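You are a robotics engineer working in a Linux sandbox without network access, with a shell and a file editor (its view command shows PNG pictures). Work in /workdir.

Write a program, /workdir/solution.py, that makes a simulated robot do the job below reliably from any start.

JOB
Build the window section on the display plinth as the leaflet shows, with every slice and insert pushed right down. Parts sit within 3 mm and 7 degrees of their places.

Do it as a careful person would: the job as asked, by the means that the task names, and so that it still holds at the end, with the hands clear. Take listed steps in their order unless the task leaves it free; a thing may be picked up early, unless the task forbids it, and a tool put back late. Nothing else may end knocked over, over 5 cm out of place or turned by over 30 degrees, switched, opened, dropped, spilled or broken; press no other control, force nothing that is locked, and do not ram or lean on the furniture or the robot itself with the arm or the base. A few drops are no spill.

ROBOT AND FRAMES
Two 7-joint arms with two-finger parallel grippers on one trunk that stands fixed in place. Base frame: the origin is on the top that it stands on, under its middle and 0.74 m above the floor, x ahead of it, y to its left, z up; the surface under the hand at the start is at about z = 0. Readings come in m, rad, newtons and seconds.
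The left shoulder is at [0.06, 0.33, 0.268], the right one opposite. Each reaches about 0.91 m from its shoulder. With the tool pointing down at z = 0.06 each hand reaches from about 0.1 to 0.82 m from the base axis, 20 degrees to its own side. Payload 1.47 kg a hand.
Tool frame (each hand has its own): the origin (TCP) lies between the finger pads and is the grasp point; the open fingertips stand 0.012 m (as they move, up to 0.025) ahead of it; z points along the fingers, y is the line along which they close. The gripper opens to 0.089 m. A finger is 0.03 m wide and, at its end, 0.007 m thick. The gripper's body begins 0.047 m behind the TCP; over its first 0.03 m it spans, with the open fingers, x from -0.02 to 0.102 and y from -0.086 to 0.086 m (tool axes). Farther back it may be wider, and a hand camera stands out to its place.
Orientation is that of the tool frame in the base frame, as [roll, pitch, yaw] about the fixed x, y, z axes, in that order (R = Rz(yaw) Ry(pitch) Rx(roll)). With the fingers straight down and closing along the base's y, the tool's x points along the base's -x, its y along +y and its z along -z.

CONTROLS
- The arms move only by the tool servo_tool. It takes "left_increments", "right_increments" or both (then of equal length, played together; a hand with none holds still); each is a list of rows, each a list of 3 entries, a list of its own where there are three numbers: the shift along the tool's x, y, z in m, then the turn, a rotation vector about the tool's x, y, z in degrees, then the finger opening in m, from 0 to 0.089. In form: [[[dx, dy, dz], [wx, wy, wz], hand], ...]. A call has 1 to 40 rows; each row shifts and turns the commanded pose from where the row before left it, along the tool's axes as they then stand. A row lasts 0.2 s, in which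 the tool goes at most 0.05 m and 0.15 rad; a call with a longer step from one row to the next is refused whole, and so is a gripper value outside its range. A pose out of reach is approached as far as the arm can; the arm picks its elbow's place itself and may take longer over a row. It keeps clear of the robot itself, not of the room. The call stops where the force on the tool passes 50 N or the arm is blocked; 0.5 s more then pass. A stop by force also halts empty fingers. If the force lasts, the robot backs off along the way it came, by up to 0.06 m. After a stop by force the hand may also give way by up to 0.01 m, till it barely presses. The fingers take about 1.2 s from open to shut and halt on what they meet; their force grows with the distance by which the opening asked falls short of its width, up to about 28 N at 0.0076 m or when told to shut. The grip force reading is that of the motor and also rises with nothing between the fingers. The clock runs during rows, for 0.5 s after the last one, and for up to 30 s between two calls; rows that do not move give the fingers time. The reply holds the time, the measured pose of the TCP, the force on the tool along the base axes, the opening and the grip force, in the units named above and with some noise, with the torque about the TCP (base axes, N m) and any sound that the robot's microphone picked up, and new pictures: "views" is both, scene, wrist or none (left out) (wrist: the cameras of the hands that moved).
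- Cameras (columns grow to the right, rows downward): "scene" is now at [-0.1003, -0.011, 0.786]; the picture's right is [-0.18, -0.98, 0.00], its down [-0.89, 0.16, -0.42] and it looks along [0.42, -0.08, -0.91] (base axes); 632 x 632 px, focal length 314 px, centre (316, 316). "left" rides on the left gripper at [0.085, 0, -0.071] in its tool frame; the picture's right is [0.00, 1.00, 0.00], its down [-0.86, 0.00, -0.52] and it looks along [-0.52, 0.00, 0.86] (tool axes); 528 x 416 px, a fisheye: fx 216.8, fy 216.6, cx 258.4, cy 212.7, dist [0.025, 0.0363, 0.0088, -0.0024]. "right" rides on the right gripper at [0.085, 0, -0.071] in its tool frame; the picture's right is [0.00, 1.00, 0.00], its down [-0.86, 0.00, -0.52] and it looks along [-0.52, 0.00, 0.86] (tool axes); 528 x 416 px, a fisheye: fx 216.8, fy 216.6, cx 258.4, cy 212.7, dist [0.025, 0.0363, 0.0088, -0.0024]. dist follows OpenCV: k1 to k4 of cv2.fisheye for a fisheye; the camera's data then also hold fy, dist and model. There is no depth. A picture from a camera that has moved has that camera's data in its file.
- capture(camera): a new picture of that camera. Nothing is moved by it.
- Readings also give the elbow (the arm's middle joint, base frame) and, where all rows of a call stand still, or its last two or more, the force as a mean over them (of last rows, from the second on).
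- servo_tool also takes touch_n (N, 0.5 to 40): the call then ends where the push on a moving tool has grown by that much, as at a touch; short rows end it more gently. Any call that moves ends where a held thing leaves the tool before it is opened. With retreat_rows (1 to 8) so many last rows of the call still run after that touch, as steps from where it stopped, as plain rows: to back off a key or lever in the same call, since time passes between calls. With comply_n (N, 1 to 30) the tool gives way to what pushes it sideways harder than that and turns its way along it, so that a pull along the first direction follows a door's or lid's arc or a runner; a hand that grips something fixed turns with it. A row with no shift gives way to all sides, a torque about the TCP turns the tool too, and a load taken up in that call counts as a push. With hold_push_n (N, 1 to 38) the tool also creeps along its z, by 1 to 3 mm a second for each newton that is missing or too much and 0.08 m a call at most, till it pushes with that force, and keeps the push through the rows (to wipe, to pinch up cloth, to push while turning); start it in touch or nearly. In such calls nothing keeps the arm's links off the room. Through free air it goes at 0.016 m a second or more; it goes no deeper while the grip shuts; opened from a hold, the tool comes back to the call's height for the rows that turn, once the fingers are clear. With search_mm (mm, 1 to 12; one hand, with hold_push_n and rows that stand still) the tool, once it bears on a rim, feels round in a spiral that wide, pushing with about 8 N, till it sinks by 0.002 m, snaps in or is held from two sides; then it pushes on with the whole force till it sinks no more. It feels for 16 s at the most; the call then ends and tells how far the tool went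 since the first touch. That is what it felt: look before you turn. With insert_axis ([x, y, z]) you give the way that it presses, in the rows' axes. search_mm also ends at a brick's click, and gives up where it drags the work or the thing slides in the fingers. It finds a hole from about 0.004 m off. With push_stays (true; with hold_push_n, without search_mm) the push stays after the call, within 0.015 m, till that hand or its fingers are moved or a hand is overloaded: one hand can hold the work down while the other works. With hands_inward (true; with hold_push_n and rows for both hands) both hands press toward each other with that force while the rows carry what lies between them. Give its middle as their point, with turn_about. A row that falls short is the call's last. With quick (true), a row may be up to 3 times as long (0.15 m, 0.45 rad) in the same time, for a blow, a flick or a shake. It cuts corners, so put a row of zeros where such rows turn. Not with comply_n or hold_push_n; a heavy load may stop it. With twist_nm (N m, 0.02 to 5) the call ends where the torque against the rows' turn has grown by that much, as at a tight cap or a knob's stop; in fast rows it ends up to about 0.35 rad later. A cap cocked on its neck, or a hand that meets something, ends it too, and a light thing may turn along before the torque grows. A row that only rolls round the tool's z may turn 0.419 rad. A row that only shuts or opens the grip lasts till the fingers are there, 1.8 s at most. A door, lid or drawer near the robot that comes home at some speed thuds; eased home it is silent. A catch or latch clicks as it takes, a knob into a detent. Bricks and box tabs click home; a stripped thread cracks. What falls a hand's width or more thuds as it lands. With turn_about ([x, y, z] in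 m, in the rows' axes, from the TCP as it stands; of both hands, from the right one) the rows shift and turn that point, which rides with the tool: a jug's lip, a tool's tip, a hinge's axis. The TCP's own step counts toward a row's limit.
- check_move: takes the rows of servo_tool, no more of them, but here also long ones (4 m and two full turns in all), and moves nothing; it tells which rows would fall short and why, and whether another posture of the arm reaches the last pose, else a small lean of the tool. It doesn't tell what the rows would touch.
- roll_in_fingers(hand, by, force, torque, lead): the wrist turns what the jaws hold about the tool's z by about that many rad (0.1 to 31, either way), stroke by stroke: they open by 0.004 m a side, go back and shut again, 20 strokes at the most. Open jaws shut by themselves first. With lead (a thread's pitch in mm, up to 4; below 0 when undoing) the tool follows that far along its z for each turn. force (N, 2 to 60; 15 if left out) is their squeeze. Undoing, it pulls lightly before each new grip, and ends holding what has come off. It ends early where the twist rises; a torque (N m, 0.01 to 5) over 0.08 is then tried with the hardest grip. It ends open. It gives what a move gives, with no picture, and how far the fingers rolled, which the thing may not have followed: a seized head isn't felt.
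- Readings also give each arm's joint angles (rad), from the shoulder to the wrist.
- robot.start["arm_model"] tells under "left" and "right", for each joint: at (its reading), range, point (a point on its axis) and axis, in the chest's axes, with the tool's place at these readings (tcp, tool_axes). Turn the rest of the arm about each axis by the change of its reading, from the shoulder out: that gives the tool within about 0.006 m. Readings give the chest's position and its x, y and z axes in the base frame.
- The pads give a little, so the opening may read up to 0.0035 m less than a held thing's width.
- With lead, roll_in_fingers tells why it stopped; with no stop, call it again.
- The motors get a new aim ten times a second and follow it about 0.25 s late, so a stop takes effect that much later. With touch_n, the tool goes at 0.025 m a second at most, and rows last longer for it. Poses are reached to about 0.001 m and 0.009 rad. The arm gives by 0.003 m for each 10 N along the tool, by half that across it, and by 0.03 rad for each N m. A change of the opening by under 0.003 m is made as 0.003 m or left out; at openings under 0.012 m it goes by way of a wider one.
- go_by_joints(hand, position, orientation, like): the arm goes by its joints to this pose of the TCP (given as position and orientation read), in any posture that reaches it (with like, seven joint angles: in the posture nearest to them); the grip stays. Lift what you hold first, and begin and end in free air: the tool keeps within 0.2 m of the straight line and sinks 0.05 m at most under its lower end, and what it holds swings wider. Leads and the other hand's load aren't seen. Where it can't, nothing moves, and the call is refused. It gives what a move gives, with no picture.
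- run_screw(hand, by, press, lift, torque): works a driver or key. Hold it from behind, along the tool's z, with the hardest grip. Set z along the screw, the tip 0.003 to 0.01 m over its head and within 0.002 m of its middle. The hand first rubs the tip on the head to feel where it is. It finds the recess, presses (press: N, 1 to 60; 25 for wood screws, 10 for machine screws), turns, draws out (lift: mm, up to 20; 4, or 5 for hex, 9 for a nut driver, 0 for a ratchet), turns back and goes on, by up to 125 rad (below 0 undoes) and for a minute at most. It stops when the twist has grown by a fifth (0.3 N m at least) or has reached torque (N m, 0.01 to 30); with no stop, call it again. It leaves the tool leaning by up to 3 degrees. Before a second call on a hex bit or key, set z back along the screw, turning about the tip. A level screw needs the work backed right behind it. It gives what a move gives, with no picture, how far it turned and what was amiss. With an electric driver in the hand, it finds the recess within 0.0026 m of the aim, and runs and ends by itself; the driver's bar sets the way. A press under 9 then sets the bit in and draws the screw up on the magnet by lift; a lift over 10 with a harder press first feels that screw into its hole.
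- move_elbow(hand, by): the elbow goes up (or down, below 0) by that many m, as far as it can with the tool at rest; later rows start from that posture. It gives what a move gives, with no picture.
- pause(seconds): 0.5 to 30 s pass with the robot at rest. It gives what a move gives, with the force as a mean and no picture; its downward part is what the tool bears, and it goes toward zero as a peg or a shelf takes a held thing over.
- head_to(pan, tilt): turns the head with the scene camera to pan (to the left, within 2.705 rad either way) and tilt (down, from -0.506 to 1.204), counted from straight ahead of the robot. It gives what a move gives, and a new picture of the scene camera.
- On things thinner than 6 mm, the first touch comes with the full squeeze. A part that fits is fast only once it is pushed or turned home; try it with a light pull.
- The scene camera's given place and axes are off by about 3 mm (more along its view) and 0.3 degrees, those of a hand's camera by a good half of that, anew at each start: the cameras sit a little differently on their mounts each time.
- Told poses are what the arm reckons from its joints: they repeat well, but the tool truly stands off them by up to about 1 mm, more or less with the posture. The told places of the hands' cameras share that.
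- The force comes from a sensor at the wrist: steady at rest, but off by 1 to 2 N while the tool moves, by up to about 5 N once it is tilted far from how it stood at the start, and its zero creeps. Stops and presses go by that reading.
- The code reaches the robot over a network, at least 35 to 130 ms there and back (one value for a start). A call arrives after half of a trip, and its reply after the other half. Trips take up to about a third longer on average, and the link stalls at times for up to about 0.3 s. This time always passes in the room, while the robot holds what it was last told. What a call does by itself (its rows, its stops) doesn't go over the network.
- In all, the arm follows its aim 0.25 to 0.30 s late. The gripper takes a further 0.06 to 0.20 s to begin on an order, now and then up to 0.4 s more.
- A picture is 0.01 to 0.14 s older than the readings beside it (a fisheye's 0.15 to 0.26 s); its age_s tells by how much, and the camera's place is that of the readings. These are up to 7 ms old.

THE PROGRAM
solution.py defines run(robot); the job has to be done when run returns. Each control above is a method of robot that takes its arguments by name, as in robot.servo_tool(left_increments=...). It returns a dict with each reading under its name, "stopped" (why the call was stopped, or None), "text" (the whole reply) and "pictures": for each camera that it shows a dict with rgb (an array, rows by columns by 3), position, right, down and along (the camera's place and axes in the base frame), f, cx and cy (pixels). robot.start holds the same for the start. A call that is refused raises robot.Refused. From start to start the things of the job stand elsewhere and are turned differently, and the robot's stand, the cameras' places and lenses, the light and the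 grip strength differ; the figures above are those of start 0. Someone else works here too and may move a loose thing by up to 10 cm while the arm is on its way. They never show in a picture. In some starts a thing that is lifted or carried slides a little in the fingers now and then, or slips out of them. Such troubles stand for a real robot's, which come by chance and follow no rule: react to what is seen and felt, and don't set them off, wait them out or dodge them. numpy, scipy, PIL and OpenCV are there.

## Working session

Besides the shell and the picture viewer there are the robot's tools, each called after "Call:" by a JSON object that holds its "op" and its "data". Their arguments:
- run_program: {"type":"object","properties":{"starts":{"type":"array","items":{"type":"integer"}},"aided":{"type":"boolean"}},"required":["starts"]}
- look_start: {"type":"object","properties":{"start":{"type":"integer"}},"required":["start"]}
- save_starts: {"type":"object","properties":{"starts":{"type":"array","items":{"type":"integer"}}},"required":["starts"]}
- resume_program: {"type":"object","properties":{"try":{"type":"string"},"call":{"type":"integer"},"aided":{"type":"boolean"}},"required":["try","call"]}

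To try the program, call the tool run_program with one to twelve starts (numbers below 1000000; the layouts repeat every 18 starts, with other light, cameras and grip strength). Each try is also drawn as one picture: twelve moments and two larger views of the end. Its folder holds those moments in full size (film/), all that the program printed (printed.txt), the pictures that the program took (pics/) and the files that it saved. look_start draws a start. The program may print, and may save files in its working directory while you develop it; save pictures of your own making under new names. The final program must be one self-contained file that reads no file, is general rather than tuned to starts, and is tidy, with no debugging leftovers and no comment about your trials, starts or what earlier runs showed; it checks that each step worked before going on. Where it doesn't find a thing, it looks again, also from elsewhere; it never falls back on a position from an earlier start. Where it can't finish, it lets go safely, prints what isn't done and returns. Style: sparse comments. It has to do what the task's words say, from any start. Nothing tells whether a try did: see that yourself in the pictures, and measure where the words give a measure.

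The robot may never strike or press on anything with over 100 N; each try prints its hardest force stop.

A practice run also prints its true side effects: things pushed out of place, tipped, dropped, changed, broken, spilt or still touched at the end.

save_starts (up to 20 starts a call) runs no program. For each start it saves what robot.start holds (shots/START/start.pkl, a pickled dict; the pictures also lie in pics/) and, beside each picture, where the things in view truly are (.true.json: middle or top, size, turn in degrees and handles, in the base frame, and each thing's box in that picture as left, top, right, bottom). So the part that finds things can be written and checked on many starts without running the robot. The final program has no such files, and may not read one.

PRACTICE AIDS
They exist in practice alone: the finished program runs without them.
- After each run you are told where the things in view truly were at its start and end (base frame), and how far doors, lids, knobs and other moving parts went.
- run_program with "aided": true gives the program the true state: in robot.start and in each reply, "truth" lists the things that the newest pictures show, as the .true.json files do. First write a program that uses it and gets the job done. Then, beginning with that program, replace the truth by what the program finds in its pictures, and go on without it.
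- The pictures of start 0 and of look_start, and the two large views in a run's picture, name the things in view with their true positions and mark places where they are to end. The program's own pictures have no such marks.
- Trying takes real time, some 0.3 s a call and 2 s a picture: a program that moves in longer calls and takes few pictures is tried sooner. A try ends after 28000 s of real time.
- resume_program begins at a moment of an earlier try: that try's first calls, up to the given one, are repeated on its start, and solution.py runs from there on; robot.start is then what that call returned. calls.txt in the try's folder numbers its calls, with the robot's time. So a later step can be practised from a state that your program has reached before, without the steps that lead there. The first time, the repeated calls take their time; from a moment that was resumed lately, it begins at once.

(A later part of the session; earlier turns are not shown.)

Call:
{"op": "run_program", "data": {"starts": [2,8], "aided": true}}

```text
start 2: the program ran to its end; ended at 88 s after 61 calls; force stops 0; side effects: none; picture: runs/029_start2/film.png
truly, at the start (base frame, m): cill slice middle [0.343, 0.138, 0.02], turned -54.0 degrees; frame slice middle [0.223, -0.317, 0.025], turned 177.0 degrees; sash slice middle [0.08, 0.166, 0.03], turned 82.0 degrees; bead slice middle [0.102, -0.425, 0.045], turned -121.0 degrees; glazing slice middle [0.345, -0.265, 0.038], turned 137.0 degrees; square steel insert middle [0.318, -0.382, 0.037], turned 46.0 degrees; wide steel insert middle [0.268, 0.315, 0.042], turned -112.0 degrees; yellow foam insert middle [0.328, -0.085, 0.04], turned -6.0 degrees; green foam insert middle [0.324, -0.127, 0.045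], turned -6.0 degrees; blue glazing bridge middle [0.32, -0.167, 0.052], turned -96.0 degrees; leaflet middle [0.503, -0.229, 0.133], turned -92.0 degrees; insert holder middle [0.324, -0.127, 0.011], turned -96.0 degrees; display plinth middle [0.16, -0.1, 0.016], turned -90.0 degrees
truly, at the end (base frame, m): cill slice middle [0.343, 0.138, 0.02], turned -54.0 degrees; frame slice middle [0.223, -0.317, 0.025], turned 177.0 degrees; sash slice middle [0.08, 0.166, 0.03], turned 82.0 degrees; bead slice middle [0.102, -0.425, 0.045], turned -121.0 degrees; glazing slice middle [0.345, -0.265, 0.038], turned 137.0 degrees; square steel insert middle [0.318, -0.382, 0.037], turned 46.0 degrees; wide steel insert middle [0.268, 0.315, 0.042], turned -112.0 degrees; yellow foam insert middle [0.328, -0.085, 0.04], turned -6.0 degrees; green foam insert middle [0.324, -0.127, 0.045], turned -6.0 degrees; blue glazing bridge middle [0.32, -0.167, 0.052], turned -96.0 degrees; display plinth middle [0.16, -0.1, 0.016], turned -90.0 degrees; insert holder middle [0.324, -0.127, 0.011], turned -96.0 degrees; leaflet middle [0.503, -0.229, 0.133], turned -92.0 degrees
 | built 0 real 107

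start 8: the program ran to its end; ended at 158 s after 87 calls; force stops 0; side effects: none; picture: runs/029_start8/film.png
truly, at the start (base frame, m): cill slice middle [0.389, 0.218, 0.02], turned -90.0 degrees; frame slice middle [0.181, -0.265, 0.025], turned -116.0 degrees; sash slice middle [0.194, 0.171, 0.03], turned 3.0 degrees; bead slice middle [0.298, -0.411, 0.045], turned -123.0 degrees; glazing slice middle [0.407, -0.322, 0.038], turned 128.0 degrees; square steel insert middle [0.591, -0.364, 0.037], turned 71.0 degrees; wide steel insert middle [0.598, 0.329, 0.042], turned -118.0 degrees; yellow foam insert middle [0.528, -0.025, 0.04], turned -3.0 degrees; green foam insert middle [0.526, -0.067, 0.045], turned -3.0 degrees; blue glazing bridge middle [0.523, -0.106, 0.052], turned -93.0 degrees; display plinth middle [0.36, -0.05, 0.016], turned -90.0 degrees; insert holder middle [0.526, -0.067, 0.011], turned -93.0 degrees; leaflet middle [0.704, -0.114, 0.133], turned -87.0 degrees
truly, at the end (base frame, m): cill slice middle [0.389, 0.218, 0.02], turned -90.0 degrees; frame slice middle [0.181, -0.265, 0.025], turned -116.0 degrees; sash slice middle [0.194, 0.171, 0.03], turned 3.0 degrees; bead slice middle [0.298, -0.411, 0.045], turned -123.0 degrees; glazing slice middle [0.407, -0.322, 0.038], turned 128.0 degrees; square steel insert middle [0.591, -0.364, 0.037], turned 71.0 degrees; wide steel insert middle [0.598, 0.329, 0.042], turned -118.0 degrees; yellow foam insert middle [0.528, -0.025, 0.04], turned -3.0 degrees; green foam insert middle [0.526, -0.067, 0.045], turned -3.0 degrees; blue glazing bridge middle [0.523, -0.106, 0.052], turned -93.0 degrees; display plinth middle [0.36, -0.05, 0.016], turned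 -90.0 degrees; insert holder middle [0.526, -0.067, 0.011], turned -93.0 degrees; leaflet middle [0.704, -0.114, 0.133], turned -87.0 degrees
 | built 0 real 157
```

```bash
cd /workdir; cat runs/029_start2/log.txt runs/029_start8/log.txt | cut -c1-170
```

```text
[8 13]    no go right [ 480. -440.  240.] -90 <genexpr>
[61 88]   match prepare leaflet 9 q 0.28 moved [-6.4 -3.3  6.4  0.  -0.4 -0.2] true [0.503, -0.229, 0.133] -92.0
[61 88]   locate holder q 0.69 [ 323.3 -127.     0.1] err [-0.7  0.   0.1] yaw 0.2 tilt 0/0
[61 88]   locate sash q 0.82 [ 79.9 167.4   0. ] err [-0.1  1.4  0. ] yaw 0.5 tilt 0/0
[61 88]   locate frame q 0.69 [ 223.7 -315.7   -0.1] err [ 0.7  1.3 -0.1] yaw -0.2 tilt 0/0
[61 88]   locate cill q 0.81 [343.4 138.4  -0.1] err [ 0.4  0.4 -0.1] yaw 0.3 tilt 0/0
[61 88]   locate glazing q 0.43 [ 343.6 -264.4    0. ] err [-1.4  0.6 -0.5] yaw -1.5 tilt 0/0
[61 88]   locate bead q 0.75 [ 102.3 -424.2    0. ] err [0.3 0.8 0. ] yaw -0.1 tilt 0/0
[61 88]   locate square steel q 0.80 [ 318.2 -381.1    0. ] err [0.2 0.9 0. ] yaw -0.4 tilt 0/0
[61 88]   locate wide steel q 0.75 [267.9 315.1  -0.1] err [-0.1  0.1 -0.1] yaw -0.3 tilt 0/0
[61 88]   locate yellow foam q 0.84 [326.1 -85.2   5. ] err [-1.9 -0.2 -0. ] yaw -0.1 tilt 0/0
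[61 88]   locate green foam q 0.86 [ 322.4 -126.8    5. ] err [-1.6  0.2 -0. ] yaw -0.5 tilt 0/0
[61 88]   locate bridge q 0.44 [ 348.1 -161.1    5. ] err [28.1  5.9 -0. ] yaw 26.6 tilt 0/3
[61 88] right err [-0.4  0.5  0. ] yaw -0.2 tilt 0/0 mount [ 0.1  1.6 -3. ]
[61 88] left err [0.3 1.  0. ] yaw 0.0 tilt 0/0 mount [ 0.1 -0.5  0.5]
[61 88]   match prepare leaflet 9 q 0.60 moved [ 3.9  0.3 -0.4 -0.  -0.8 -0.4] true [0.704, -0.114, 0.133] -87.0
[61 88]   locate holder q 0.44 [525.1 -64.4   0.1] err [-0.9  2.6  0.1] yaw 0.4 tilt 0/0
[61 88]   locate sash q 0.86 [190.9 170.3   0. ] err [-3.1 -0.7  0. ] yaw 0.3 tilt 0/0
[61 88]   locate frame q 0.84 [ 183.1 -265.9   -0. ] err [ 2.1 -0.9 -0. ] yaw 0.9 tilt 0/0
[61 88]   locate cill q 0.69 [386.5 218.5   0.1] err [-2.5  0.5  0.1] yaw 0.6 tilt 0/0
[61 88]   locate glazing q 0.52 [ 406.2 -322.5   -0. ] err [-0.8 -0.5 -0.5] yaw 0.4 tilt 0/0
[61 88]   locate bead q 0.62 [ 297.1 -410.8    0. ] err [-0.9  0.2  0. ] yaw 1.5 tilt 0/0
[61 88]   locate square steel q 0.83 [ 590.2 -363.2   -0. ] err [-0.8  0.8 -0. ] yaw 0.2 tilt 0/0
[61 88]   locate wide steel q 0.72 [596.9 328.4  -0. ] err [-1.1 -0.6 -0. ] yaw -0.6 tilt 0/0
[61 88]   locate yellow foam q 0.88 [530.1 -24.2   5. ] err [ 2.1  0.8 -0. ] yaw -1.7 tilt 0/0
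[61 88]   locate green foam q 0.94 [528.6 -65.7   5. ] err [ 2.6  1.3 -0. ] yaw 0.8 tilt 0/0
[61 88]   locate bridge q 0.34 [ 525.7 -105.7    5. ] err [2.7 0.3 0. ] yaw 25.2 tilt 0/3
[87 157]   locate bridge q 0.42 [ 519.2 -106.7    5. ] err [-3.8 -0.7 -0. ] yaw 23.8 tilt 0/3
[87 157] right err [-0.4  0.6  0. ] yaw 0.5 tilt 0/0 mount [-1.7 -1.3  4. ]
[87 157] left err [-1.  0.  0.] yaw -0.3 tilt 0/0 mount [1.6 0.9 1.5]
```

```bash
cd /workdir/dev; ls -la; wc -l core.py parts.py vision.py arm.py plan.py job.py harness.py; cat mk.sh
```

```text
total 248
drwxr-xr-x 3 agent agent  4096 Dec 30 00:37 .
drwxr-xr-x 8 agent agent  4096 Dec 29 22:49 ..
-rw-r--r-- 1 agent agent  2266 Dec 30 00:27 T.py
-rw-r--r-- 1 agent agent  8328 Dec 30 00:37 arm.py
-rw-r--r-- 1 agent agent  1980 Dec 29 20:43 base.py
-rw-r--r-- 1 agent agent  7716 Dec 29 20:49 bundle.py
-rw-r--r-- 1 agent agent 11180 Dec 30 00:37 core.py
-rw-r--r-- 1 agent agent  1191 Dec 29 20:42 ex1.py
-rw-r--r-- 1 agent agent  2190 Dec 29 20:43 ex2.py
-rw-r--r-- 1 agent agent  1753 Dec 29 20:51 ex3.py
-rw-r--r-- 1 agent agent  1073 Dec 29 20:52 ex4.py
-rw-r--r-- 1 agent agent  3340 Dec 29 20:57 ex5.py
-rw-r--r-- 1 agent agent   630 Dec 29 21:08 ex6.py
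-rw-r--r-- 1 agent agent  1291 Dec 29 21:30 ex7.py
-rw-r--r-- 1 agent agent   926 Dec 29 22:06 ex8.py
-rw-r--r-- 1 agent agent  1488 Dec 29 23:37 ex9.py
-rw-r--r-- 1 agent agent  6604 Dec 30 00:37 harness.py
-rw-r--r-- 1 agent agent 22541 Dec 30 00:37 job.py
-rw-r--r-- 1 agent agent 14271 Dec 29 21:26 job0.py
-rw-r--r-- 1 agent agent 19930 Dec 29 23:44 job1.py
-rw-r--r-- 1 agent agent   284 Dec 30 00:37 mk.sh
-rw-r--r-- 1 agent agent   152 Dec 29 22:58 mk1.sh
drwxr-xr-x 2 agent agent  4096 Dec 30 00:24 old1
-rw-r--r-- 1 agent agent  4887 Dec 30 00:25 parts.py
-rw-r--r-- 1 agent agent  5454 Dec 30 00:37 plan.py
-rw-r--r-- 1 agent agent   428 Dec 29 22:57 show.py
-rw-r--r-- 1 agent agent  1742 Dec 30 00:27 t1.py
-rw-r--r-- 1 agent agent  1945 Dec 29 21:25 t2.py
-rw-r--r-- 1 agent agent  1022 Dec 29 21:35 t3.py
-rw-r--r-- 1 agent agent   269 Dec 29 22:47 t4.py
-rw-r--r-- 1 agent agent   988 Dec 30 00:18 t5.py
-rw-r--r-- 1 agent agent   893 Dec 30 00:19 t6.py
-rw-r--r-- 1 agent agent  1254 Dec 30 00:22 t7.py
-rw-r--r-- 1 agent agent   573 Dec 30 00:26 t8.py
-rw-r--r-- 1 agent agent  1202 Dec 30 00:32 t9.py
-rw-r--r-- 1 agent agent 14625 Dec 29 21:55 tmp.py
-rw-r--r-- 1 agent agent  6993 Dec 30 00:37 vision.py
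-rw-r--r-- 1 agent agent  1795 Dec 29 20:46 vt.py
  290 core.py
   94 parts.py
  136 vision.py
  193 arm.py
  111 plan.py
  460 job.py
  125 harness.py
 1409 total
cd /workdir/dev
if [ "$1" = final ]; then cat core.py parts.py vision.py arm.py plan.py job.py > ../solution.py
else cat core.py parts.py vision.py arm.py plan.py job.py harness.py | sed "s/^#OPTS/OPT.update($1)/" > ../solution.py; fi
python3 -c "exec(open('../solution.py').read())"
```

```bash
cd /workdir/dev; cat core.py parts.py
```

```text
import collections
import itertools
import math

import cv2
import numpy as np
from scipy import ndimage
from scipy.spatial.transform import Rotation

MM = 1e-3
DEG = math.pi / 180
EX, EY, EZ = np.eye(3)


# ---------------------------------------------------------------- poses

def rot(vec):
    return Rotation.from_rotvec(np.asarray(vec, float)).as_matrix()


def rotvec(R):
    return Rotation.from_matrix(R).as_rotvec()


def pose(p=(0, 0, 0), R=None):
    T = np.eye(4)
    T[:3, 3] = p
    if R is not None:
        T[:3, :3] = R
    return T


def flat(x, y, yaw=0.0, z=0.0):
    return pose((x, y, z), rot(EZ * yaw))


def inv(T):
    return pose(-T[:3, :3].T @ T[:3, 3], T[:3, :3].T)


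def apply(T, P):
    return np.asarray(P, float) @ T[:3, :3].T + T[:3, 3]


def shifted(T, d):
    return pose(T[:3, 3] + d, T[:3, :3])


def raised(T, by):
    return shifted(T, EZ * by)


def yaw_of(T):
    return math.atan2(T[1, 0], T[0, 0])


def wrap(a, period=2 * math.pi):
    return (a + period / 2) % period - period / 2


def unit(v):
    return v / (np.linalg.norm(v, axis=-1, keepdims=True) + 1e-12)


def corners(box):
    return np.array([[x, y, z] for x in box[:, 0] for y in box[:, 1] for z in box[:, 2]])


def grid(lo, hi, cell, z=0.0):
    X, Y = np.meshgrid(np.arange(lo[0], hi[0], cell), np.arange(lo[1], hi[1], cell))
    return np.stack([X, Y, np.full_like(X, z)], -1)


def rectangle(x0, x1, y0, y1):
    return [(x0, y0), (x1, y0), (x1, y1), (x0, y1)]


# ---------------------------------------------------------------- shapes (sizes in mm)

OUTLINE, RIM, HOLE = 0, 1, 2


class Shape:
    """Edges to match in pictures and boxes that fill the thing, in its own frame (origin under its middle)."""

    def __init__(self, height, colour, turns=1):
        self.height, self.colour, self.turns = height * MM, colour, turns
        self.edges, self.boxes, self.rests = [], [], [np.eye(4)]

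    def box(self, x0, x1, y0, y1, z0=0, z1=None):
        z1 = self.height / MM if z1 is None else z1
        self.boxes.append(np.array([[x0, y0, z0], [x1, y1, z1]]) * MM)
        return self

    def rim(self, polygon, kind=RIM, skip=(), foot=False):
        """Anticlockwise border of the bright top face, and with foot that of the opposite face too."""
        for z, normal in [(self.height / MM, EZ), (0, -EZ)][:1 + foot]:
            P = np.array([(x, y, z) for x, y in polygon]) * MM
            for i, (a, b) in enumerate(zip(P, np.roll(P, -1, 0))):
                if i not in skip:
                    self.edges.append((a, b, normal, unit(np.cross(b - a, EZ)) * (-1 if kind == HOLE else 1), kind))
        return self

    def loft(self, rings, skip=(), top=True):
        """Outline edges of the solid through anticlockwise rings, given as (polygon, z) from the foot up."""
        L = [np.array([(x, y, z) for x, y in polygon]) * MM for polygon, z in rings]
        n = len(L[0])
        N = [unit(np.cross(np.roll(a, -1, 0) - a, b - a)) for a, b in zip(L, L[1:])]
        faces = [np.tile(-EZ, (n, 1))] + N + [np.tile(EZ, (n, 1))]
        for k, ring in enumerate(L):
            for i in range(n):
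                if (top or k < len(N)) and (k > 0 or i not in skip):
                    self.edges.append((ring[i], ring[(i + 1) % n], faces[k][i], faces[k + 1][i], OUTLINE))
                if k < len(N) and np.cross(N[k][i - 1], N[k][i])[2] > 0 and i not in skip and (i - 1) % n not in skip:
                    self.edges.append((ring[i], L[k + 1][i], N[k][i - 1], N[k][i], OUTLINE))
        return self

    def lies_on(self, *sides):
        """Add the poses in which it lies on a side, given by two of its corners in anticlockwise order."""
        for a, b in np.array(sides) * MM:
            down = unit(np.cross(np.r_[b - a, 0], EZ))
            R = np.array([EZ, np.cross(-down, EZ), -down])
            self.rests.append(pose((-self.height / 2, 0, a @ down[:2]), R))
        return self

    def sample(self, spacing=1.5 * MM, margin=0.8 * MM):
        rows = []
        for a, b, n1, n2, kind in self.edges:
            length = np.linalg.norm(b - a)
            t = (b - a) / length
            n = max(1, int((length - 2 * margin) / spacing))
            for s in margin + (np.arange(n) + 0.5) / n * (length - 2 * margin):
                rows.append([*(a + t * s), *t, *n1, *n2, kind])
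        rows = np.array(rows)
        self.points, self.tangent, self.n1, self.n2 = (rows[:, 3 * i:3 * i + 3] for i in range(4))
        self.kind = rows[:, 12].astype(int)
        return self

    def middle(self, T):
        return apply(T, (0, 0, self.height / 2))


# ---------------------------------------------------------------- pictures

MAT = np.array([-0.08, -0.07])


def chroma(rgb):
    r, g, b = np.moveaxis(np.log(rgb + 6.0), -1, 0)
    return r - g, b - g


def likeness(rgb, colour):
    """How much each pixel has the named colour, from 0 to 1; white and steel are what differs from the mat."""
    r, b = chroma(rgb)
    if colour == 'red':
        m = (r - np.maximum(b, 0) - 0.3) / 0.26
    elif colour == 'yellow':
        m = np.min([(-b - 2.7 * r) / 0.15, (-b - 0.2) / 0.12, (r + 0.06) / 0.06], 0)
    elif colour == 'green':
        m = (-np.maximum(r, b) - 0.13) / 0.08
    elif colour == 'blue':
        m = (b - r - 0.3) / 0.3
    elif colour == 'wood':
        m = np.minimum(r - 0.06, -b - 0.14) / 0.1
    else:
        r, b = r - MAT[0], b - MAT[1]
        m = 0.4 + np.maximum(r + b, 2 * np.abs(r - b) - 0.16) / 0.2
    return np.clip(m, 0, 1)


class Camera:
    """What has been learnt of a camera: how it truly sits on its mount, and its colour cast."""

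    def __init__(self):
        self.mount, self.gain = np.eye(4), None


class View:
    def __init__(self, picture, camera, hand=None):
        self.camera, self.blockers = camera, [hand] if hand else []
        axes = Rotation.from_matrix(np.column_stack([picture[k] for k in ('right', 'down', 'along')])).as_matrix()
        self.told = pose(picture['position'], axes)
        self.focal = np.array([picture['f'], picture.get('fy', picture['f'])])
        self.centre = np.array([picture['cx'], picture['cy']])
        self.dist = picture.get('dist')
        self.rgb = picture['rgb'].astype(np.float32)
        self.valid = np.pad(np.ones(np.subtract(self.rgb.shape[:2], 8), np.float32), 4)
        if hand:
            down, right = np.indices(self.valid.shape) - self.centre[::-1, None, None]
            self.valid *= (np.hypot(right, down) < 255) & (down < 132)
        if camera.gain is None:
            camera.gain = self.balance()
        self.rgb *= camera.gain

    @property
    def T(self):
        return self.told @ self.camera.mount

    def balance(self):
        """Gains that give the bench's mat its usual colour."""
        uv = self.project(grid((0.1, -0.55), (0.6, 0.5), 5 * MM).reshape(-1, 3))
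        uv = uv[self.read(self.clear(), uv)[:, 0] > 0.99]
        seen = np.column_stack(chroma(self.read(cv2.GaussianBlur(self.rgb, (0, 0), 1.5), uv)))
        mat = np.median(seen, 0)
        for _ in range(3):
            mat = np.median(seen[np.argsort(np.linalg.norm(seen - mat, axis=1))[:len(seen) // 2]], 0)
        return np.exp(np.insert(MAT - mat, 1, 0)).astype(np.float32)

    def project(self, P):
        c = apply(inv(self.T), P)
        if self.dist is None:
            return c[..., :2] / np.maximum(c[..., 2:], 1e-3) * self.focal + self.centre
        r = np.hypot(c[..., 0], c[..., 1]) + 1e-12
        a = np.minimum(np.arctan2(r, c[..., 2]), 1.5)
        k, s = self.dist, a * a
        a = a * (1 + s * (k[0] + s * (k[1] + s * (k[2] + s * k[3]))))
        return c[..., :2] * (a / r)[..., None] * self.focal + self.centre

    def clear(self):
        """The pixels that show the room and not the hand."""
        mask = self.valid.copy()
        for T, boxes in self.blockers:
            for box in boxes:
                hull = cv2.convexHull(self.project(apply(T, corners(box))).round().astype(np.int32))
                cv2.fillConvexPoly(mask, hull, 0.0)
        return cv2.erode(mask, np.ones((5, 5)))

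    @staticmethod
    def read(image, uv):
        return np.stack([ndimage.map_coordinates(c, [uv[..., 1], uv[..., 0]], order=1)
                         for c in np.moveaxis(np.atleast_3d(image), -1, 0)], -1)


def hidden(P, eye, T, boxes, grow):
    """Whether the boxes of a thing at T stand between the points and the eye."""
    Ti = inv(T)
    o = apply(Ti, P)
    d = apply(Ti, eye) - o
    d[np.abs(d) < 1e-9] = 1e-9
    out = np.zeros(len(P), bool)
    for lo, hi in boxes:
        a, b = (lo - grow - o) / d, (hi + grow - o) / d
        near, far = np.minimum(a, b).max(1), np.maximum(a, b).min(1)
        out |= (near < far) & (far > 0.01) & (near < 1)
    return out


def measure(view, shape, T, reach, blockers=()):
    """For each visible model point: its place, px per m of shift, px to the edge seen, and that edge's weight."""
    R, eye = T[:3, :3], view.T[:3, 3]
    P = apply(T, shape.points)
    n1, n2 = shape.n1 @ R.T, shape.n2 @ R.T
    ray = unit(eye - P)
    f1, f2 = (n1 * ray).sum(1), (n2 * ray).sum(1)
    rim = shape.kind != OUTLINE
    bright = (shape.kind == HOLE) | rim & (n1[:, 2] > 0.4)
    keep = np.where(rim, f1 > 0.1, f1 * f2 < 0)
    keep &= rim | ~hidden(P, eye, T, shape.boxes, -1.3 * MM)
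    for Tb, boxes in [*view.blockers, *blockers]:
        keep &= ~hidden(P, eye, Tb, boxes, 0.5 * MM)
    uv = view.project(P)
    keep &= view.read(view.valid, uv)[:, 0] > 0.99
    index = np.flatnonzero(keep)
    P, uv, rim, bright = P[index], uv[index], rim[index], bright[index]
    J = np.stack([view.project(P + 1e-5 * e) - uv for e in np.eye(3)], -1) / 1e-5
    t = unit(np.einsum('nij,nj->ni', J, shape.tangent[index] @ R.T))
    n = t[:, ::-1] * [1, -1]
    outward = np.where(rim[:, None], n2[index], n1[index] + n2[index])
    n *= np.sign(np.einsum('ni,nij,nj->n', n, J, outward))[:, None]
    g = np.einsum('ni,nij->nj', n, J)

    s = np.arange(-math.ceil(reach) - 3, math.ceil(reach) + 3.1, 0.5)
    line = uv[:, None] + n[:, None] * s[:, None]
    profile = sum(view.read(view.rgb, line + t[:, None] * k) for k in (-1, 0, 1)) / 3
    slope = ndimage.gaussian_filter1d(profile, 1.0, axis=1, order=1) * 2
    strength = np.where(bright[:, None], np.maximum(-slope.mean(2), 0), np.sqrt((slope ** 2).mean(2)))
    score = strength / (strength + 12)
    if shape.colour not in ('white', 'steel'):
        like = likeness(profile, shape.colour)
        inner, outer = np.roll(like, 3, 1), np.roll(like, -3, 1)
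        plain = 0.0 if shape.colour == 'red' or reach > 5 else 0.55
        score = score * (plain + (1 - plain) * np.where(rim[:, None], inner, np.clip(inner - outer, -1, 1)))
    peak = (strength >= np.roll(strength, 1, 1)) & (strength > np.roll(strength, -1, 1)) & (np.abs(s) <= reach)
    score = np.where(peak & (strength > 2.5), score, 0)
    best = np.clip(np.argmax(score * np.exp(-0.7 * (s / reach) ** 2), 1), 1, len(s) - 2)
    rows = np.arange(len(P))
    a, b, c = (strength[rows, best + k] for k in (-1, 0, 1))
    d = s[best] + 0.25 * np.clip((a - c) / np.minimum(a - 2 * b + c, -1e-6), -1, 1)
    return index, P, g, d, score[rows, best]


# ---------------------------------------------------------------- the things of the job

def profile(height, outer, holes, boxes, gaskets=()):
    shape = Shape(height, 'white').rim(outer, foot=True).loft([(outer, 0), (outer, height)], skip=gaskets, top=False)
    for hole in holes:
        shape.rim(hole, HOLE, foot=True)
    for box in boxes:
        shape.box(*box)
    hull = cv2.convexHull(np.array(outer, np.float32))[:, 0].astype(float)
    for a, b in zip(hull, np.roll(hull, -1, 0)):
        if np.linalg.norm(b - a) > 12 and a @ (b - a) < 0 < b @ (b - a):
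            shape.lies_on((a, b))
    shape.rests.append(pose((0, 0, height * MM), rot(EX * math.pi)))
    return shape.sample()


def bar(width, depth, height, colour, bevel, wall=None):
    def ring(k):
        return rectangle(k - width / 2, width / 2 - k, k - depth / 2, depth / 2 - k)

    shape = Shape(height, colour, turns=4 if width == depth else 2)
    shape.loft([(ring(bevel), 0), (ring(0), 3), (ring(0), height - 3), (ring(bevel), height)])
    if wall:
        shape.rim(ring(wall), HOLE, foot=True)
    sides = [ring(0)[k:k + 2] for k, length in enumerate((width, depth)) if length > 10]
    return shape.lies_on(*sides[:4 // shape.turns]).box(-width / 2, width / 2, -depth / 2, depth / 2).sample()


def glazing_unit():
    outer = rectangle(-35, 35, -14, 14)
    shape = Shape(75, 'white').rim(rectangle(-35, 35, 10, 14), foot=True).rim(rectangle(-35, 35, -14, -10), foot=True)
    shape.rim(rectangle(-30, -22, -10, 10), skip=(0, 2), foot=True).loft([(outer, 0), (outer, 75)], top=False)
    return shape.lies_on(outer[:2], outer[2:]).box(-35, 35, -14, 14).sample()


def plinth_pegs():
    shape = Shape(30, 'red')
    for x0, x1, y0, y1 in [(-103.25, -82.25, -35, -9), (-74.25, -27.25, -3, 9.5), (-12.2, 28.8, -17, -6.5),
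                           (36.6, 44.8, -67.45, -52.05), (77, 107.75, -42.45, -23.5)]:
        foot, top = rectangle(x0, x1, y0, y1), rectangle(x0 + 2.5, x1 - 2.5, y0 + 2.5, y1 - 2.5)
        shape.loft([(foot, 18), (foot, 26.2), (top, 30)]).rim(top).box(x0, x1, y0, y1, 18, 27)
    return shape.box(109.5, 115.5, -47, -19, 18, 31).sample()


SHAPES = {
    'cill': profile(
        40, [(-11.5, -64.5), (16.5, -64.5), (16.5, 5.5), (10.5, 5.5), (-0.6, 61.3), (-2.6, 64.5), (-16.4, 64.5),
             (-16.4, 60.4), (-11.5, 59.5)],
        [rectangle(-8.5, 13.5, -61.5, -45.5), rectangle(-8.5, 13.5, -43, -16), rectangle(-8.5, 13.5, -13.5, 2.5),
         [(-8.5, 5.5), (7.5, 5.5), (3, 28.5), (-8.5, 28.5)], [(-8.5, 31), (2.4, 31), (-2.8, 57.5), (-8.5, 57.5)]],
        [(-11.5, 16.5, -64.5, 5.5), (-11.5, 8, 5.5, 33), (-11.5, 2.5, 33, 64.5), (-16.5, -11.5, 59.5, 64.5)]),
    'frame': profile(
        50, [(-37, -35), (17, -35), (17, 21), (37, 21), (37, 27), (29, 35), (-37, 35)],
        [rectangle(-34, 14, 18.5, 32), rectangle(-34, -20.5, -16, 16), rectangle(-18, 14, -16, 16),
         rectangle(-34, 14, -32, -18.5), [(17, 24), (34, 24), (34, 26), (28, 32), (17, 32)]],
        [(-37, 17, -35, 35), (17, 35, 21, 33)], gaskets=(2,)),
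    'sash': profile(
        60, [(-39, -34), (23, -34), (23, 20), (43, 20), (43, 25), (34, 34), (-25, 34), (-25, -22), (-43, -22),
             (-43, -30)],
        [rectangle(-22, 20, 19.5, 31), rectangle(-22, 20, -16, 17), rectangle(-22, 20, -31, -18.5),
         rectangle(-39.4, -25, -31, -25), [(23, 23), (40, 23), (40, 24), (33, 31), (23, 31)]],
        [(-25, 23, -34, 34), (23, 41, 20, 32), (-42, -25, -34, -22)], gaskets=(2, 7)),
    'square steel': bar(31, 31, 74, 'steel', 1.2, wall=1.8),
    'wide steel': bar(41, 32, 84, 'steel', 1.2, wall=1.8),
    'yellow foam': bar(47, 12, 70, 'yellow', 1.4),
    'green foam': bar(41, 11.5, 80, 'green', 1.4),
    'glazing': glazing_unit(),
    'bridge': bar(5, 28, 94, 'blue', 1.5),
    'bead': profile(90, [(-10, -11.2), (5, -11.2), (10, -2.2), (10, 11.2), (-10, 11.2)],
                    [rectangle(-7, 2.1, -8.2, 8.2)], [(-10, 10, -11.2, 11.2)], gaskets=(3,)),
    'plinth': plinth_pegs(),
    'holder': bar(124, 62, 22, 'wood', 0.1),
    'leaflet': Shape(0, 'white').rim(rectangle(-210, 210, 0, 300)).box(-210, 210, 0, 300, -100, 0).sample(8 * MM),
}
DECK, SLOT = 18 * MM, 5 * MM
SLAB = [np.array([[-x, -y, 0], [x, y, z]]) * MM for x, y, z in [(125, 90, 18), (88, 107, 12), (141, 63, 12)]]
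SLOPE = pose(R=rot(EX * 62 * DEG))
HELD_IN_SLOTS = ('yellow foam', 'green foam', 'bridge')

# The leaflet's steps in order: what locates the part, and its place on that (mm).
SEATS = {
    'cill': ('plinth', -95.25, 7.5),
    'frame': ('plinth', -40.75, -22.0),
    'sash': ('plinth', 9.3, -37.0),
    'square steel': ('frame', -2.0, 0.0),
    'wide steel': ('sash', -1.0, 0.5),
    'yellow foam': ('frame', -10.0, -25.25),
    'green foam': ('sash', -1.0, -24.75),
    'glazing': ('plinth', 74.0, -33.0),
    'bridge': ('plinth', 35.7, -33.0),
    'bead': ('plinth', 43.15, -59.75),
}
```

```bash
cd /workdir/dev; cat vision.py arm.py
```

```text
# ---------------------------------------------------------------- finding things

def weigh(d, w, reach):
    return w / (1 + (d / (0.35 * reach)) ** 2) ** 2 / 0.6 ** 2


def fit(views, shape, T, sigma, reaches=(5, 3, 2, 1.5), frame=None, blockers=()):
    """Pose near T that matches the pictures, with the share of edges seen there and their number.

    sigma is the doubt in T: three shifts and three turns along and about the axes of frame."""
    frame = pose(T[:3, 3]) if frame is None else frame
    A, pivot = frame[:3, :3], frame[:3, 3]
    prior, x, moved = 1 / np.asarray(sigma) ** 2, np.zeros(6), T
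    for reach in reaches:
        _, P, g, d, w = (np.concatenate(k) for k in zip(*(measure(v, shape, moved, reach, blockers) for v in views)))
        if len(d) < 12:
            return T, 0.0, 0
        J = np.hstack([g @ A, np.cross(P - pivot - A @ x[:3], g) @ A])
        step = np.zeros(6)
        for scale in (2.0, 1.4, 1.0):
            W = weigh(d - J @ step, w, reach * scale)
            step = np.linalg.solve(J.T @ (J * W[:, None]) + np.diag(prior), J.T @ (W * d) - prior * x)
        x += step
        moved = frame @ pose(x[:3], rot(x[3:])) @ inv(frame) @ T
    agree = np.minimum(w / 0.45, 1) * np.exp(-((d - J @ step) / 0.8) ** 2)
    return moved, float(agree.mean()), len(d)


def calibrate(views, T):
    """Fit the views' shared camera mount, in place, together with the plinth's pose."""
    mount, shape = views[0].camera.mount, SHAPES['plinth']
    prior = 1 / np.array([3 * MM] * 3 + [0.3 * DEG] * 3 + [0.02, 0.02, 0.1 * MM, 0.02 * DEG, 0.02 * DEG, 0.1]) ** 2
    x = np.zeros(12)
    x[:6] = np.r_[mount[:3, 3], rotvec(mount[:3, :3])]
    for reach in (9, 7, 5, 3, 2, 1.5, 1.5):
        H, b = np.diag(prior), -prior * x
        for v in views:
            _, P, g, d, w = measure(v, shape, T, reach)
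            W, C = weigh(d, w, reach), v.T
            J = np.hstack([-g @ C[:3, :3], -np.cross(P - C[:3, 3], g) @ C[:3, :3], g, np.cross(P - T[:3, 3], g)])
            H, b = H + J.T @ (J * W[:, None]), b + J.T @ (W * d)
        step = np.linalg.solve(H, b)
        x += step
        mount[:] = pose(x[:3], rot(x[3:6]))
        T = pose(T[:3, 3] + step[6:9], rot(step[9:]) @ T[:3, :3])
    return T


def plan_view(views, colour, levels, lo, hi, cell):
    """Over each cell of the bench: how far the colour fills all levels, or with no colour the slope of brightness."""
    P = np.stack([grid(lo, hi, cell, z) for z in levels])
    total, weight = 0, 0
    for v in views:
        maps = v.project(P).astype(np.float32)

        def seen(image):
            return np.min([cv2.remap(image, uv, None, cv2.INTER_LINEAR) for uv in maps], 0)

        ray = v.T[:3, 3] - P[-1]
        w = (seen(v.clear()) * ray[..., 2] / np.linalg.norm(ray, axis=-1) ** 3 * v.focal[0] ** 2)[..., None]
        if colour:
            value = seen(likeness(cv2.GaussianBlur(v.rgb, (0, 0), 0.7), colour))[..., None]
        else:
            image = cv2.GaussianBlur(seen(v.rgb.mean(2)), (0, 0), 0.7 * MM / cell)
            g = np.stack(np.gradient(image, cell / MM)[::-1], -1)
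            value = g / np.sqrt((g ** 2).sum(-1, keepdims=True) + 5.0 ** 2)
        total, weight = total + value * w, weight + w
    return (total / (weight + 2e4)).astype(np.float32)


def footprint(things, origin, size, cell):
    mask = np.zeros(size, np.uint8)
    for T, boxes in things:
        for box in boxes:
            at = (apply(T, corners(box))[:, :2] - origin) / cell
            cv2.fillConvexPoly(mask, cv2.convexHull((at * 16).round().astype(np.int32)), 1, shift=4)
    return mask


def stamps(shape, T, half, cell, filled):
    """The patterns that plan_view shows of the shape at T: its footprint against each side, or its top's edges."""
    if filled:
        mask = footprint([(T, shape.boxes)], -half * cell, (2 * half + 1, 2 * half + 1), cell)
        gap = ndimage.distance_transform_edt(1 - mask) * cell
        y, x = np.indices(mask.shape) - half
        quarter = (np.arctan2(y, x) - math.atan2(T[1, :3].sum(), T[0, :3].sum())) // (math.pi / 2) % 4
        sides = [(gap > 1.6 * MM) & (gap < 6.1 * MM) & (quarter == k) for k in range(4)]
        return [(mask / mask.sum() - side / max(side.sum(), 1)).astype(np.float32) for side in sides]
    top = (shape.kind != OUTLINE) & (shape.n1 @ T[2, :3] > 0.9)
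    inward, at = -shape.n2[top] @ T[:2, :3].T, apply(T, shape.points[top])[:, :2] / cell + half
    out, corner = np.zeros((2 * half + 1, 2 * half + 1, 2), np.float32), np.floor(at).astype(int)
    for step in ((0, 0), (0, 1), (1, 0), (1, 1)):
        k = corner + step
        np.add.at(out, (k[:, 1], k[:, 0]), inward * np.prod(1 - np.abs(at - k), axis=1)[:, None])
    return [out / int(top.sum())]


def candidates(views, shape, rest, lo, hi, taken=(), cell=1.5 * MM, count=4):
    """The likeliest poses of the shape, turned and shifted from rest, in a rectangle of the bench."""
    P, upright = apply(rest, shape.points), abs(rest[2, 2]) > 0.9
    radius, foot, top = np.linalg.norm(P[:, :2], axis=1).max(), P[:, 2].min(), P[:, 2].max()
    half = int((radius + 7 * MM) / cell) + 1
    filled = shape.colour not in ('white', 'steel') or not upright
    if upright and shape.colour in ('yellow', 'green', 'blue'):
        foot = 0.024
    levels = foot + (top - foot) * np.array([0.1, 0.5, 0.9] if filled else [1.0])
    field = plan_view(views, filled and shape.colour, levels, np.add(lo, -half * cell), np.add(hi, half * cell), cell)
    span = 2 * math.pi / (shape.turns if upright else 2)
    yaws = np.linspace(0, span, math.ceil(span / min(10 * DEG, 2.2 * cell / radius)), endpoint=False)
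    best, turn = -1.0, 0.0
    for yaw in yaws:
        patterns = stamps(shape, flat(0, 0, yaw) @ rest, half, cell, filled)
        score = np.sort([cv2.matchTemplate(field, p, cv2.TM_CCORR) for p in patterns], 0)[:2].mean(0)
        best, turn = np.maximum(best, score), np.where(score > best, yaw, turn)
    best[footprint(taken, lo, best.shape, cell) > 0] = -1
    found = []
    for _ in range(count):
        i, j = np.unravel_index(np.argmax(best), best.shape)
        found.append((float(best[i, j]), flat(lo[0] + j * cell, lo[1] + i * cell, turn[i, j]) @ rest))
        cv2.circle(best, (int(j), int(i)), int(0.02 / cell), -1.0, -1)
    return found


def leaflet_in(view):
    """The pose in which the leaflet's border best parts light from dark."""
    shape, shifts = SHAPES['leaflet'], grid((0.25, -0.45), (0.75, 0.3), 0.012).reshape(-1, 1, 3)
    image, found = cv2.GaussianBlur(view.rgb.min(2), (0, 0), 1.5), []
    for yaw in np.arange(-114, -65, 4) * DEG:
        T = flat(0, 0, yaw) @ SLOPE
        inner, outer = (view.read(image, view.project(apply(T, (shape.points + shape.n2 * k)[::4]) + shifts))
                        for k in (-8 * MM, 10 * MM))
        score = np.clip(inner - outer, -20, 50).mean((1, 2))
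        found.append((score.max(), shifted(T, shifts[np.argmax(score), 0])))
    return max(found, key=lambda f: f[0])[1]


# ---------------------------------------------------------------- the arms

DOWN = np.diag([-1.0, 1.0, -1.0])
WIDEST = 0.089
BODY = [np.array(b) for b in ([[-0.022, -0.086, -0.08], [0.022, 0.086, -0.05]],
                              [[-0.022, -0.036, -0.11], [0.104, 0.036, -0.047]],
                              [[-0.05, -0.05, -0.3], [0.05, 0.05, -0.08]])]


def tool_at(p, yaw=0.0, lean=0.0):
    """The tool pointing down; a positive lean lowers the camera's side."""
    return pose(p, rot(EZ * yaw) @ rot(-EY * lean) @ DOWN)


def heading(T):
    return math.atan2(-T[0, 1], T[1, 1])


def tip_ahead(gap):
    """The fingers swing on 55 mm links, so their tips advance as they close."""
    return math.sqrt(0.055 ** 2 - (gap / 2 - 0.009) ** 2) - 0.030


def finger_boxes(gap):
    tip, y = tip_ahead(gap), gap / 2
    boxes = []
    for x, y0, y1, z0, z1 in [(0.015, y, y + 0.008, tip - 0.032, tip), (0.016, y, y + 0.02, tip - 0.048, tip - 0.032),
                              (0.02, y, y + 0.042, -0.08, tip - 0.048)]:
        boxes += [np.array([[-x, y0, z0], [x, y1, z1]]), np.array([[-x, -y1, z0], [x, -y0, z1]])]
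    return boxes


def hand_boxes(gap):
    return finger_boxes(gap) + BODY


def solids(things):
    """Middles, axes and half sizes of the boxes of things given as (pose, boxes)."""
    rows = [(apply(T, box.mean(0)), T[:3, :3].T, (box[1] - box[0]) / 2) for T, boxes in things for box in boxes]
    return [np.array(column) for column in zip(*rows)]


def clearance(first, second):
    """A lower bound on the distance between two sets of solids, below zero where they overlap."""
    (a, A, ha), (b, B, hb) = first, second
    A, B = np.broadcast_arrays(A[:, None], B[None])
    across = np.cross(A[:, :, :, None], B[:, :, None]).reshape(len(a), len(b), 9, 3)
    axes = unit(np.concatenate([A, B, across + 1e-6 * EZ], 2))
    apart = np.abs(np.einsum('ijkx,ijx->ijk', axes, b[None] - a[:, None]))
    apart -= np.einsum('ijkn,in->ijk', np.abs(axes @ A.swapaxes(2, 3)), ha)
    apart -= np.einsum('ijkn,jn->ijk', np.abs(axes @ B.swapaxes(2, 3)), hb)
    return float(apart.max(2).min())


def legs(start, stops, shift, turn, ease=False):
    """Poses along stops given as (pose, unwrapped heading), at most shift and turn apart."""
    out = []
    for (A, a), (B, b) in zip([start, *stops], stops):
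        Sa, Sb = rot(-EZ * a) @ A[:3, :3], rot(-EZ * b) @ B[:3, :3]
        swing, d = rotvec(Sa.T @ Sb), B[:3, 3] - A[:3, 3]
        n = max(1, math.ceil(np.linalg.norm(d) / shift), math.ceil((abs(b - a) + np.linalg.norm(swing)) / turn))
        steps = np.array([0.5] + [1.0] * (n - 1) + [0.5]) if ease and n > 1 else np.ones(n)
        for s in np.cumsum(steps) / steps.sum():
            out.append(pose(A[:3, 3] + d * s, rot(EZ * (a + (b - a) * s)) @ Sa @ rot(swing * s)))
    return out


class Arm:
    """One arm; aim is its commanded pose and turn the unwrapped heading of that."""

    def __init__(self, robot, side, state):
        self.robot, self.side, self.state = robot, side, state
        self.sign = 1 if side == 'left' else -1
        self.camera, self.plinth, self.zero = Camera(), None, np.zeros(6)
        self.opening = self.gap
        self.aim = self.T
        self.turn = heading(self.aim)

    def reading(self, name):
        return self.state[f'{self.side}_{name}']

    @property
    def T(self):
        return pose(self.reading('position'), Rotation.from_euler('xyz', self.reading('orientation')).as_matrix())

    @property
    def gap(self):
        return self.reading('finger_gap')

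    @property
    def wrench(self):
        return np.r_[self.reading('contact_force'), self.reading('torque')] - self.zero

    def tare(self):
        self.send([self.aim] * 3)
        self.zero += self.wrench

    def near(self, T):
        return T, self.turn + wrap(heading(T) - self.turn)

    def rows(self, poses):
        rows = []
        for A, B in zip([self.aim, *poses], poses):
            step = inv(A) @ B
            rows.append([step[:3, 3].tolist(), (rotvec(step[:3, :3]) / DEG).tolist(), float(self.opening)])
        return {f'{self.side}_increments': rows}

    def reaches(self, stops):
        poses = legs((self.aim, self.turn), stops, 0.12, 0.6)
        if len(poses) > 40:
            poses = legs((self.aim, self.turn), stops, 0.5, 1.5)
        try:
            return 'short' not in self.robot.check_move(**self.rows(poses))['text']
        except self.robot.Refused:
            return False

    def send(self, poses, **options):
        """Play the poses; tells whether the tool got there unhindered."""
        self.state.update(self.robot.servo_tool(**self.rows(poses), **{'views': 'none', **options}))
        passed = min(range(len(poses)), key=lambda k: np.linalg.norm((poses[k] - self.T) @ [0.1, 0, 0, 1]))
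        give = (5 + 0.8 * np.linalg.norm(self.wrench[:3])) * MM
        arrived = not self.state['stopped'] and np.linalg.norm(self.T[:3, 3] - poses[-1][:3, 3]) < give
        for T in poses if arrived else poses[:passed + 1]:
            self.turn += wrap(heading(T) - self.turn)
        self.aim = poses[-1]
        if not arrived:
            self.aim, self.turn = self.near(self.T)
        return arrived

    def follow(self, stops, speed=1.0, **options):
        poses = legs((self.aim, self.turn), stops, 0.045 * speed, 0.14 * min(1.0, 1.3 * speed), ease=True)
        return all(self.send(poses[k:k + 40], **options) for k in range(0, len(poses), 40))

    def move(self, T, speed=1.0, **options):
        return self.follow([self.near(T)], speed, **options)

    def settle(self, T, speed=0.5):
        """Move to T in free air and take out what is left of the error, down to the arm's own steps."""
        for _ in range(3):
            if not self.move(T, speed):
                return False
            shift, twist = self.T[:3, 3] - T[:3, 3], rotvec(self.T[:3, :3] @ T[:3, :3].T)
            shift, twist = shift * (np.abs(shift) > 0.65 * MM), twist * (np.abs(twist) > 0.4 * DEG)
            if not shift.any() and not twist.any():
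                break
            self.aim = pose(T[:3, 3] + shift, rot(twist) @ T[:3, :3])
        return True

    def creep(self, goal):
        """Step down to goal, steering against the arm's give and yielding to side forces.

        Yields the height left, the force and the torque after each step."""
        slack, force, stride = np.zeros(2), np.zeros(3), 3 * MM
        for _ in range(70):
            step = goal[:3, 3] - self.T[:3, 3]
            if step[2] > -0.5 * MM:
                break
            if force[2] > 2:
                slack = np.clip(slack + 0.5 * (force[:2] * 0.25 * MM - step[:2] - slack), -2.5 * MM, 2.5 * MM)
                step[:2] = 0.8 * (step[:2] + slack) + force[:2] * 0.12 * MM
            else:
                step[:2] = (step[:2] + slack) * (np.abs(step[:2] + slack) > 0.55 * MM)
            step[2] = np.clip(step[2], -stride, -1 * MM)
            end = shifted(self.aim, step)
            if not self.send([shifted(self.aim, step / 2)] + [end] * 3):
                break
            before, (force, torque) = force, np.split(self.wrench, 2)
            stride = 4.5 * MM if force[2] > 8 and abs(force[2] - before[2]) < 1.5 else 2.5 * MM
            yield self.T[2, 3] - goal[2, 3], force, torque

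    def relax(self):
        """Take the load off by letting the aim come to where the tool is."""
        self.move(self.T, 0.1)

    def grip(self, opening):
        self.opening = float(np.clip(opening, 0, WIDEST))
        self.send([self.aim])

    def look(self):
        self.send([self.aim], views='wrist')
        return View(self.state['pictures'][self.side], self.camera, (self.T, finger_boxes(self.gap)))

    def home(self):
        """Take the parking place in the usual posture, from which the wrist can turn either way."""
        self.move(raised(self.aim, max(0, 0.36 - self.aim[2, 3])))
        T = tool_at((0.30, self.sign * 0.52, 0.36), self.sign * math.pi / 2)
        angles = Rotation.from_matrix(T[:3, :3]).as_euler('xyz').tolist()
        self.state.update(self.robot.go_by_joints(hand=self.side, position=T[:3, 3].tolist(), orientation=angles,
                                                  like=[0.35, -0.8, -0.7, 2.3, -0.55, 1.5, -1.7]))
        self.aim = self.T
        self.turn = heading(self.aim)
```

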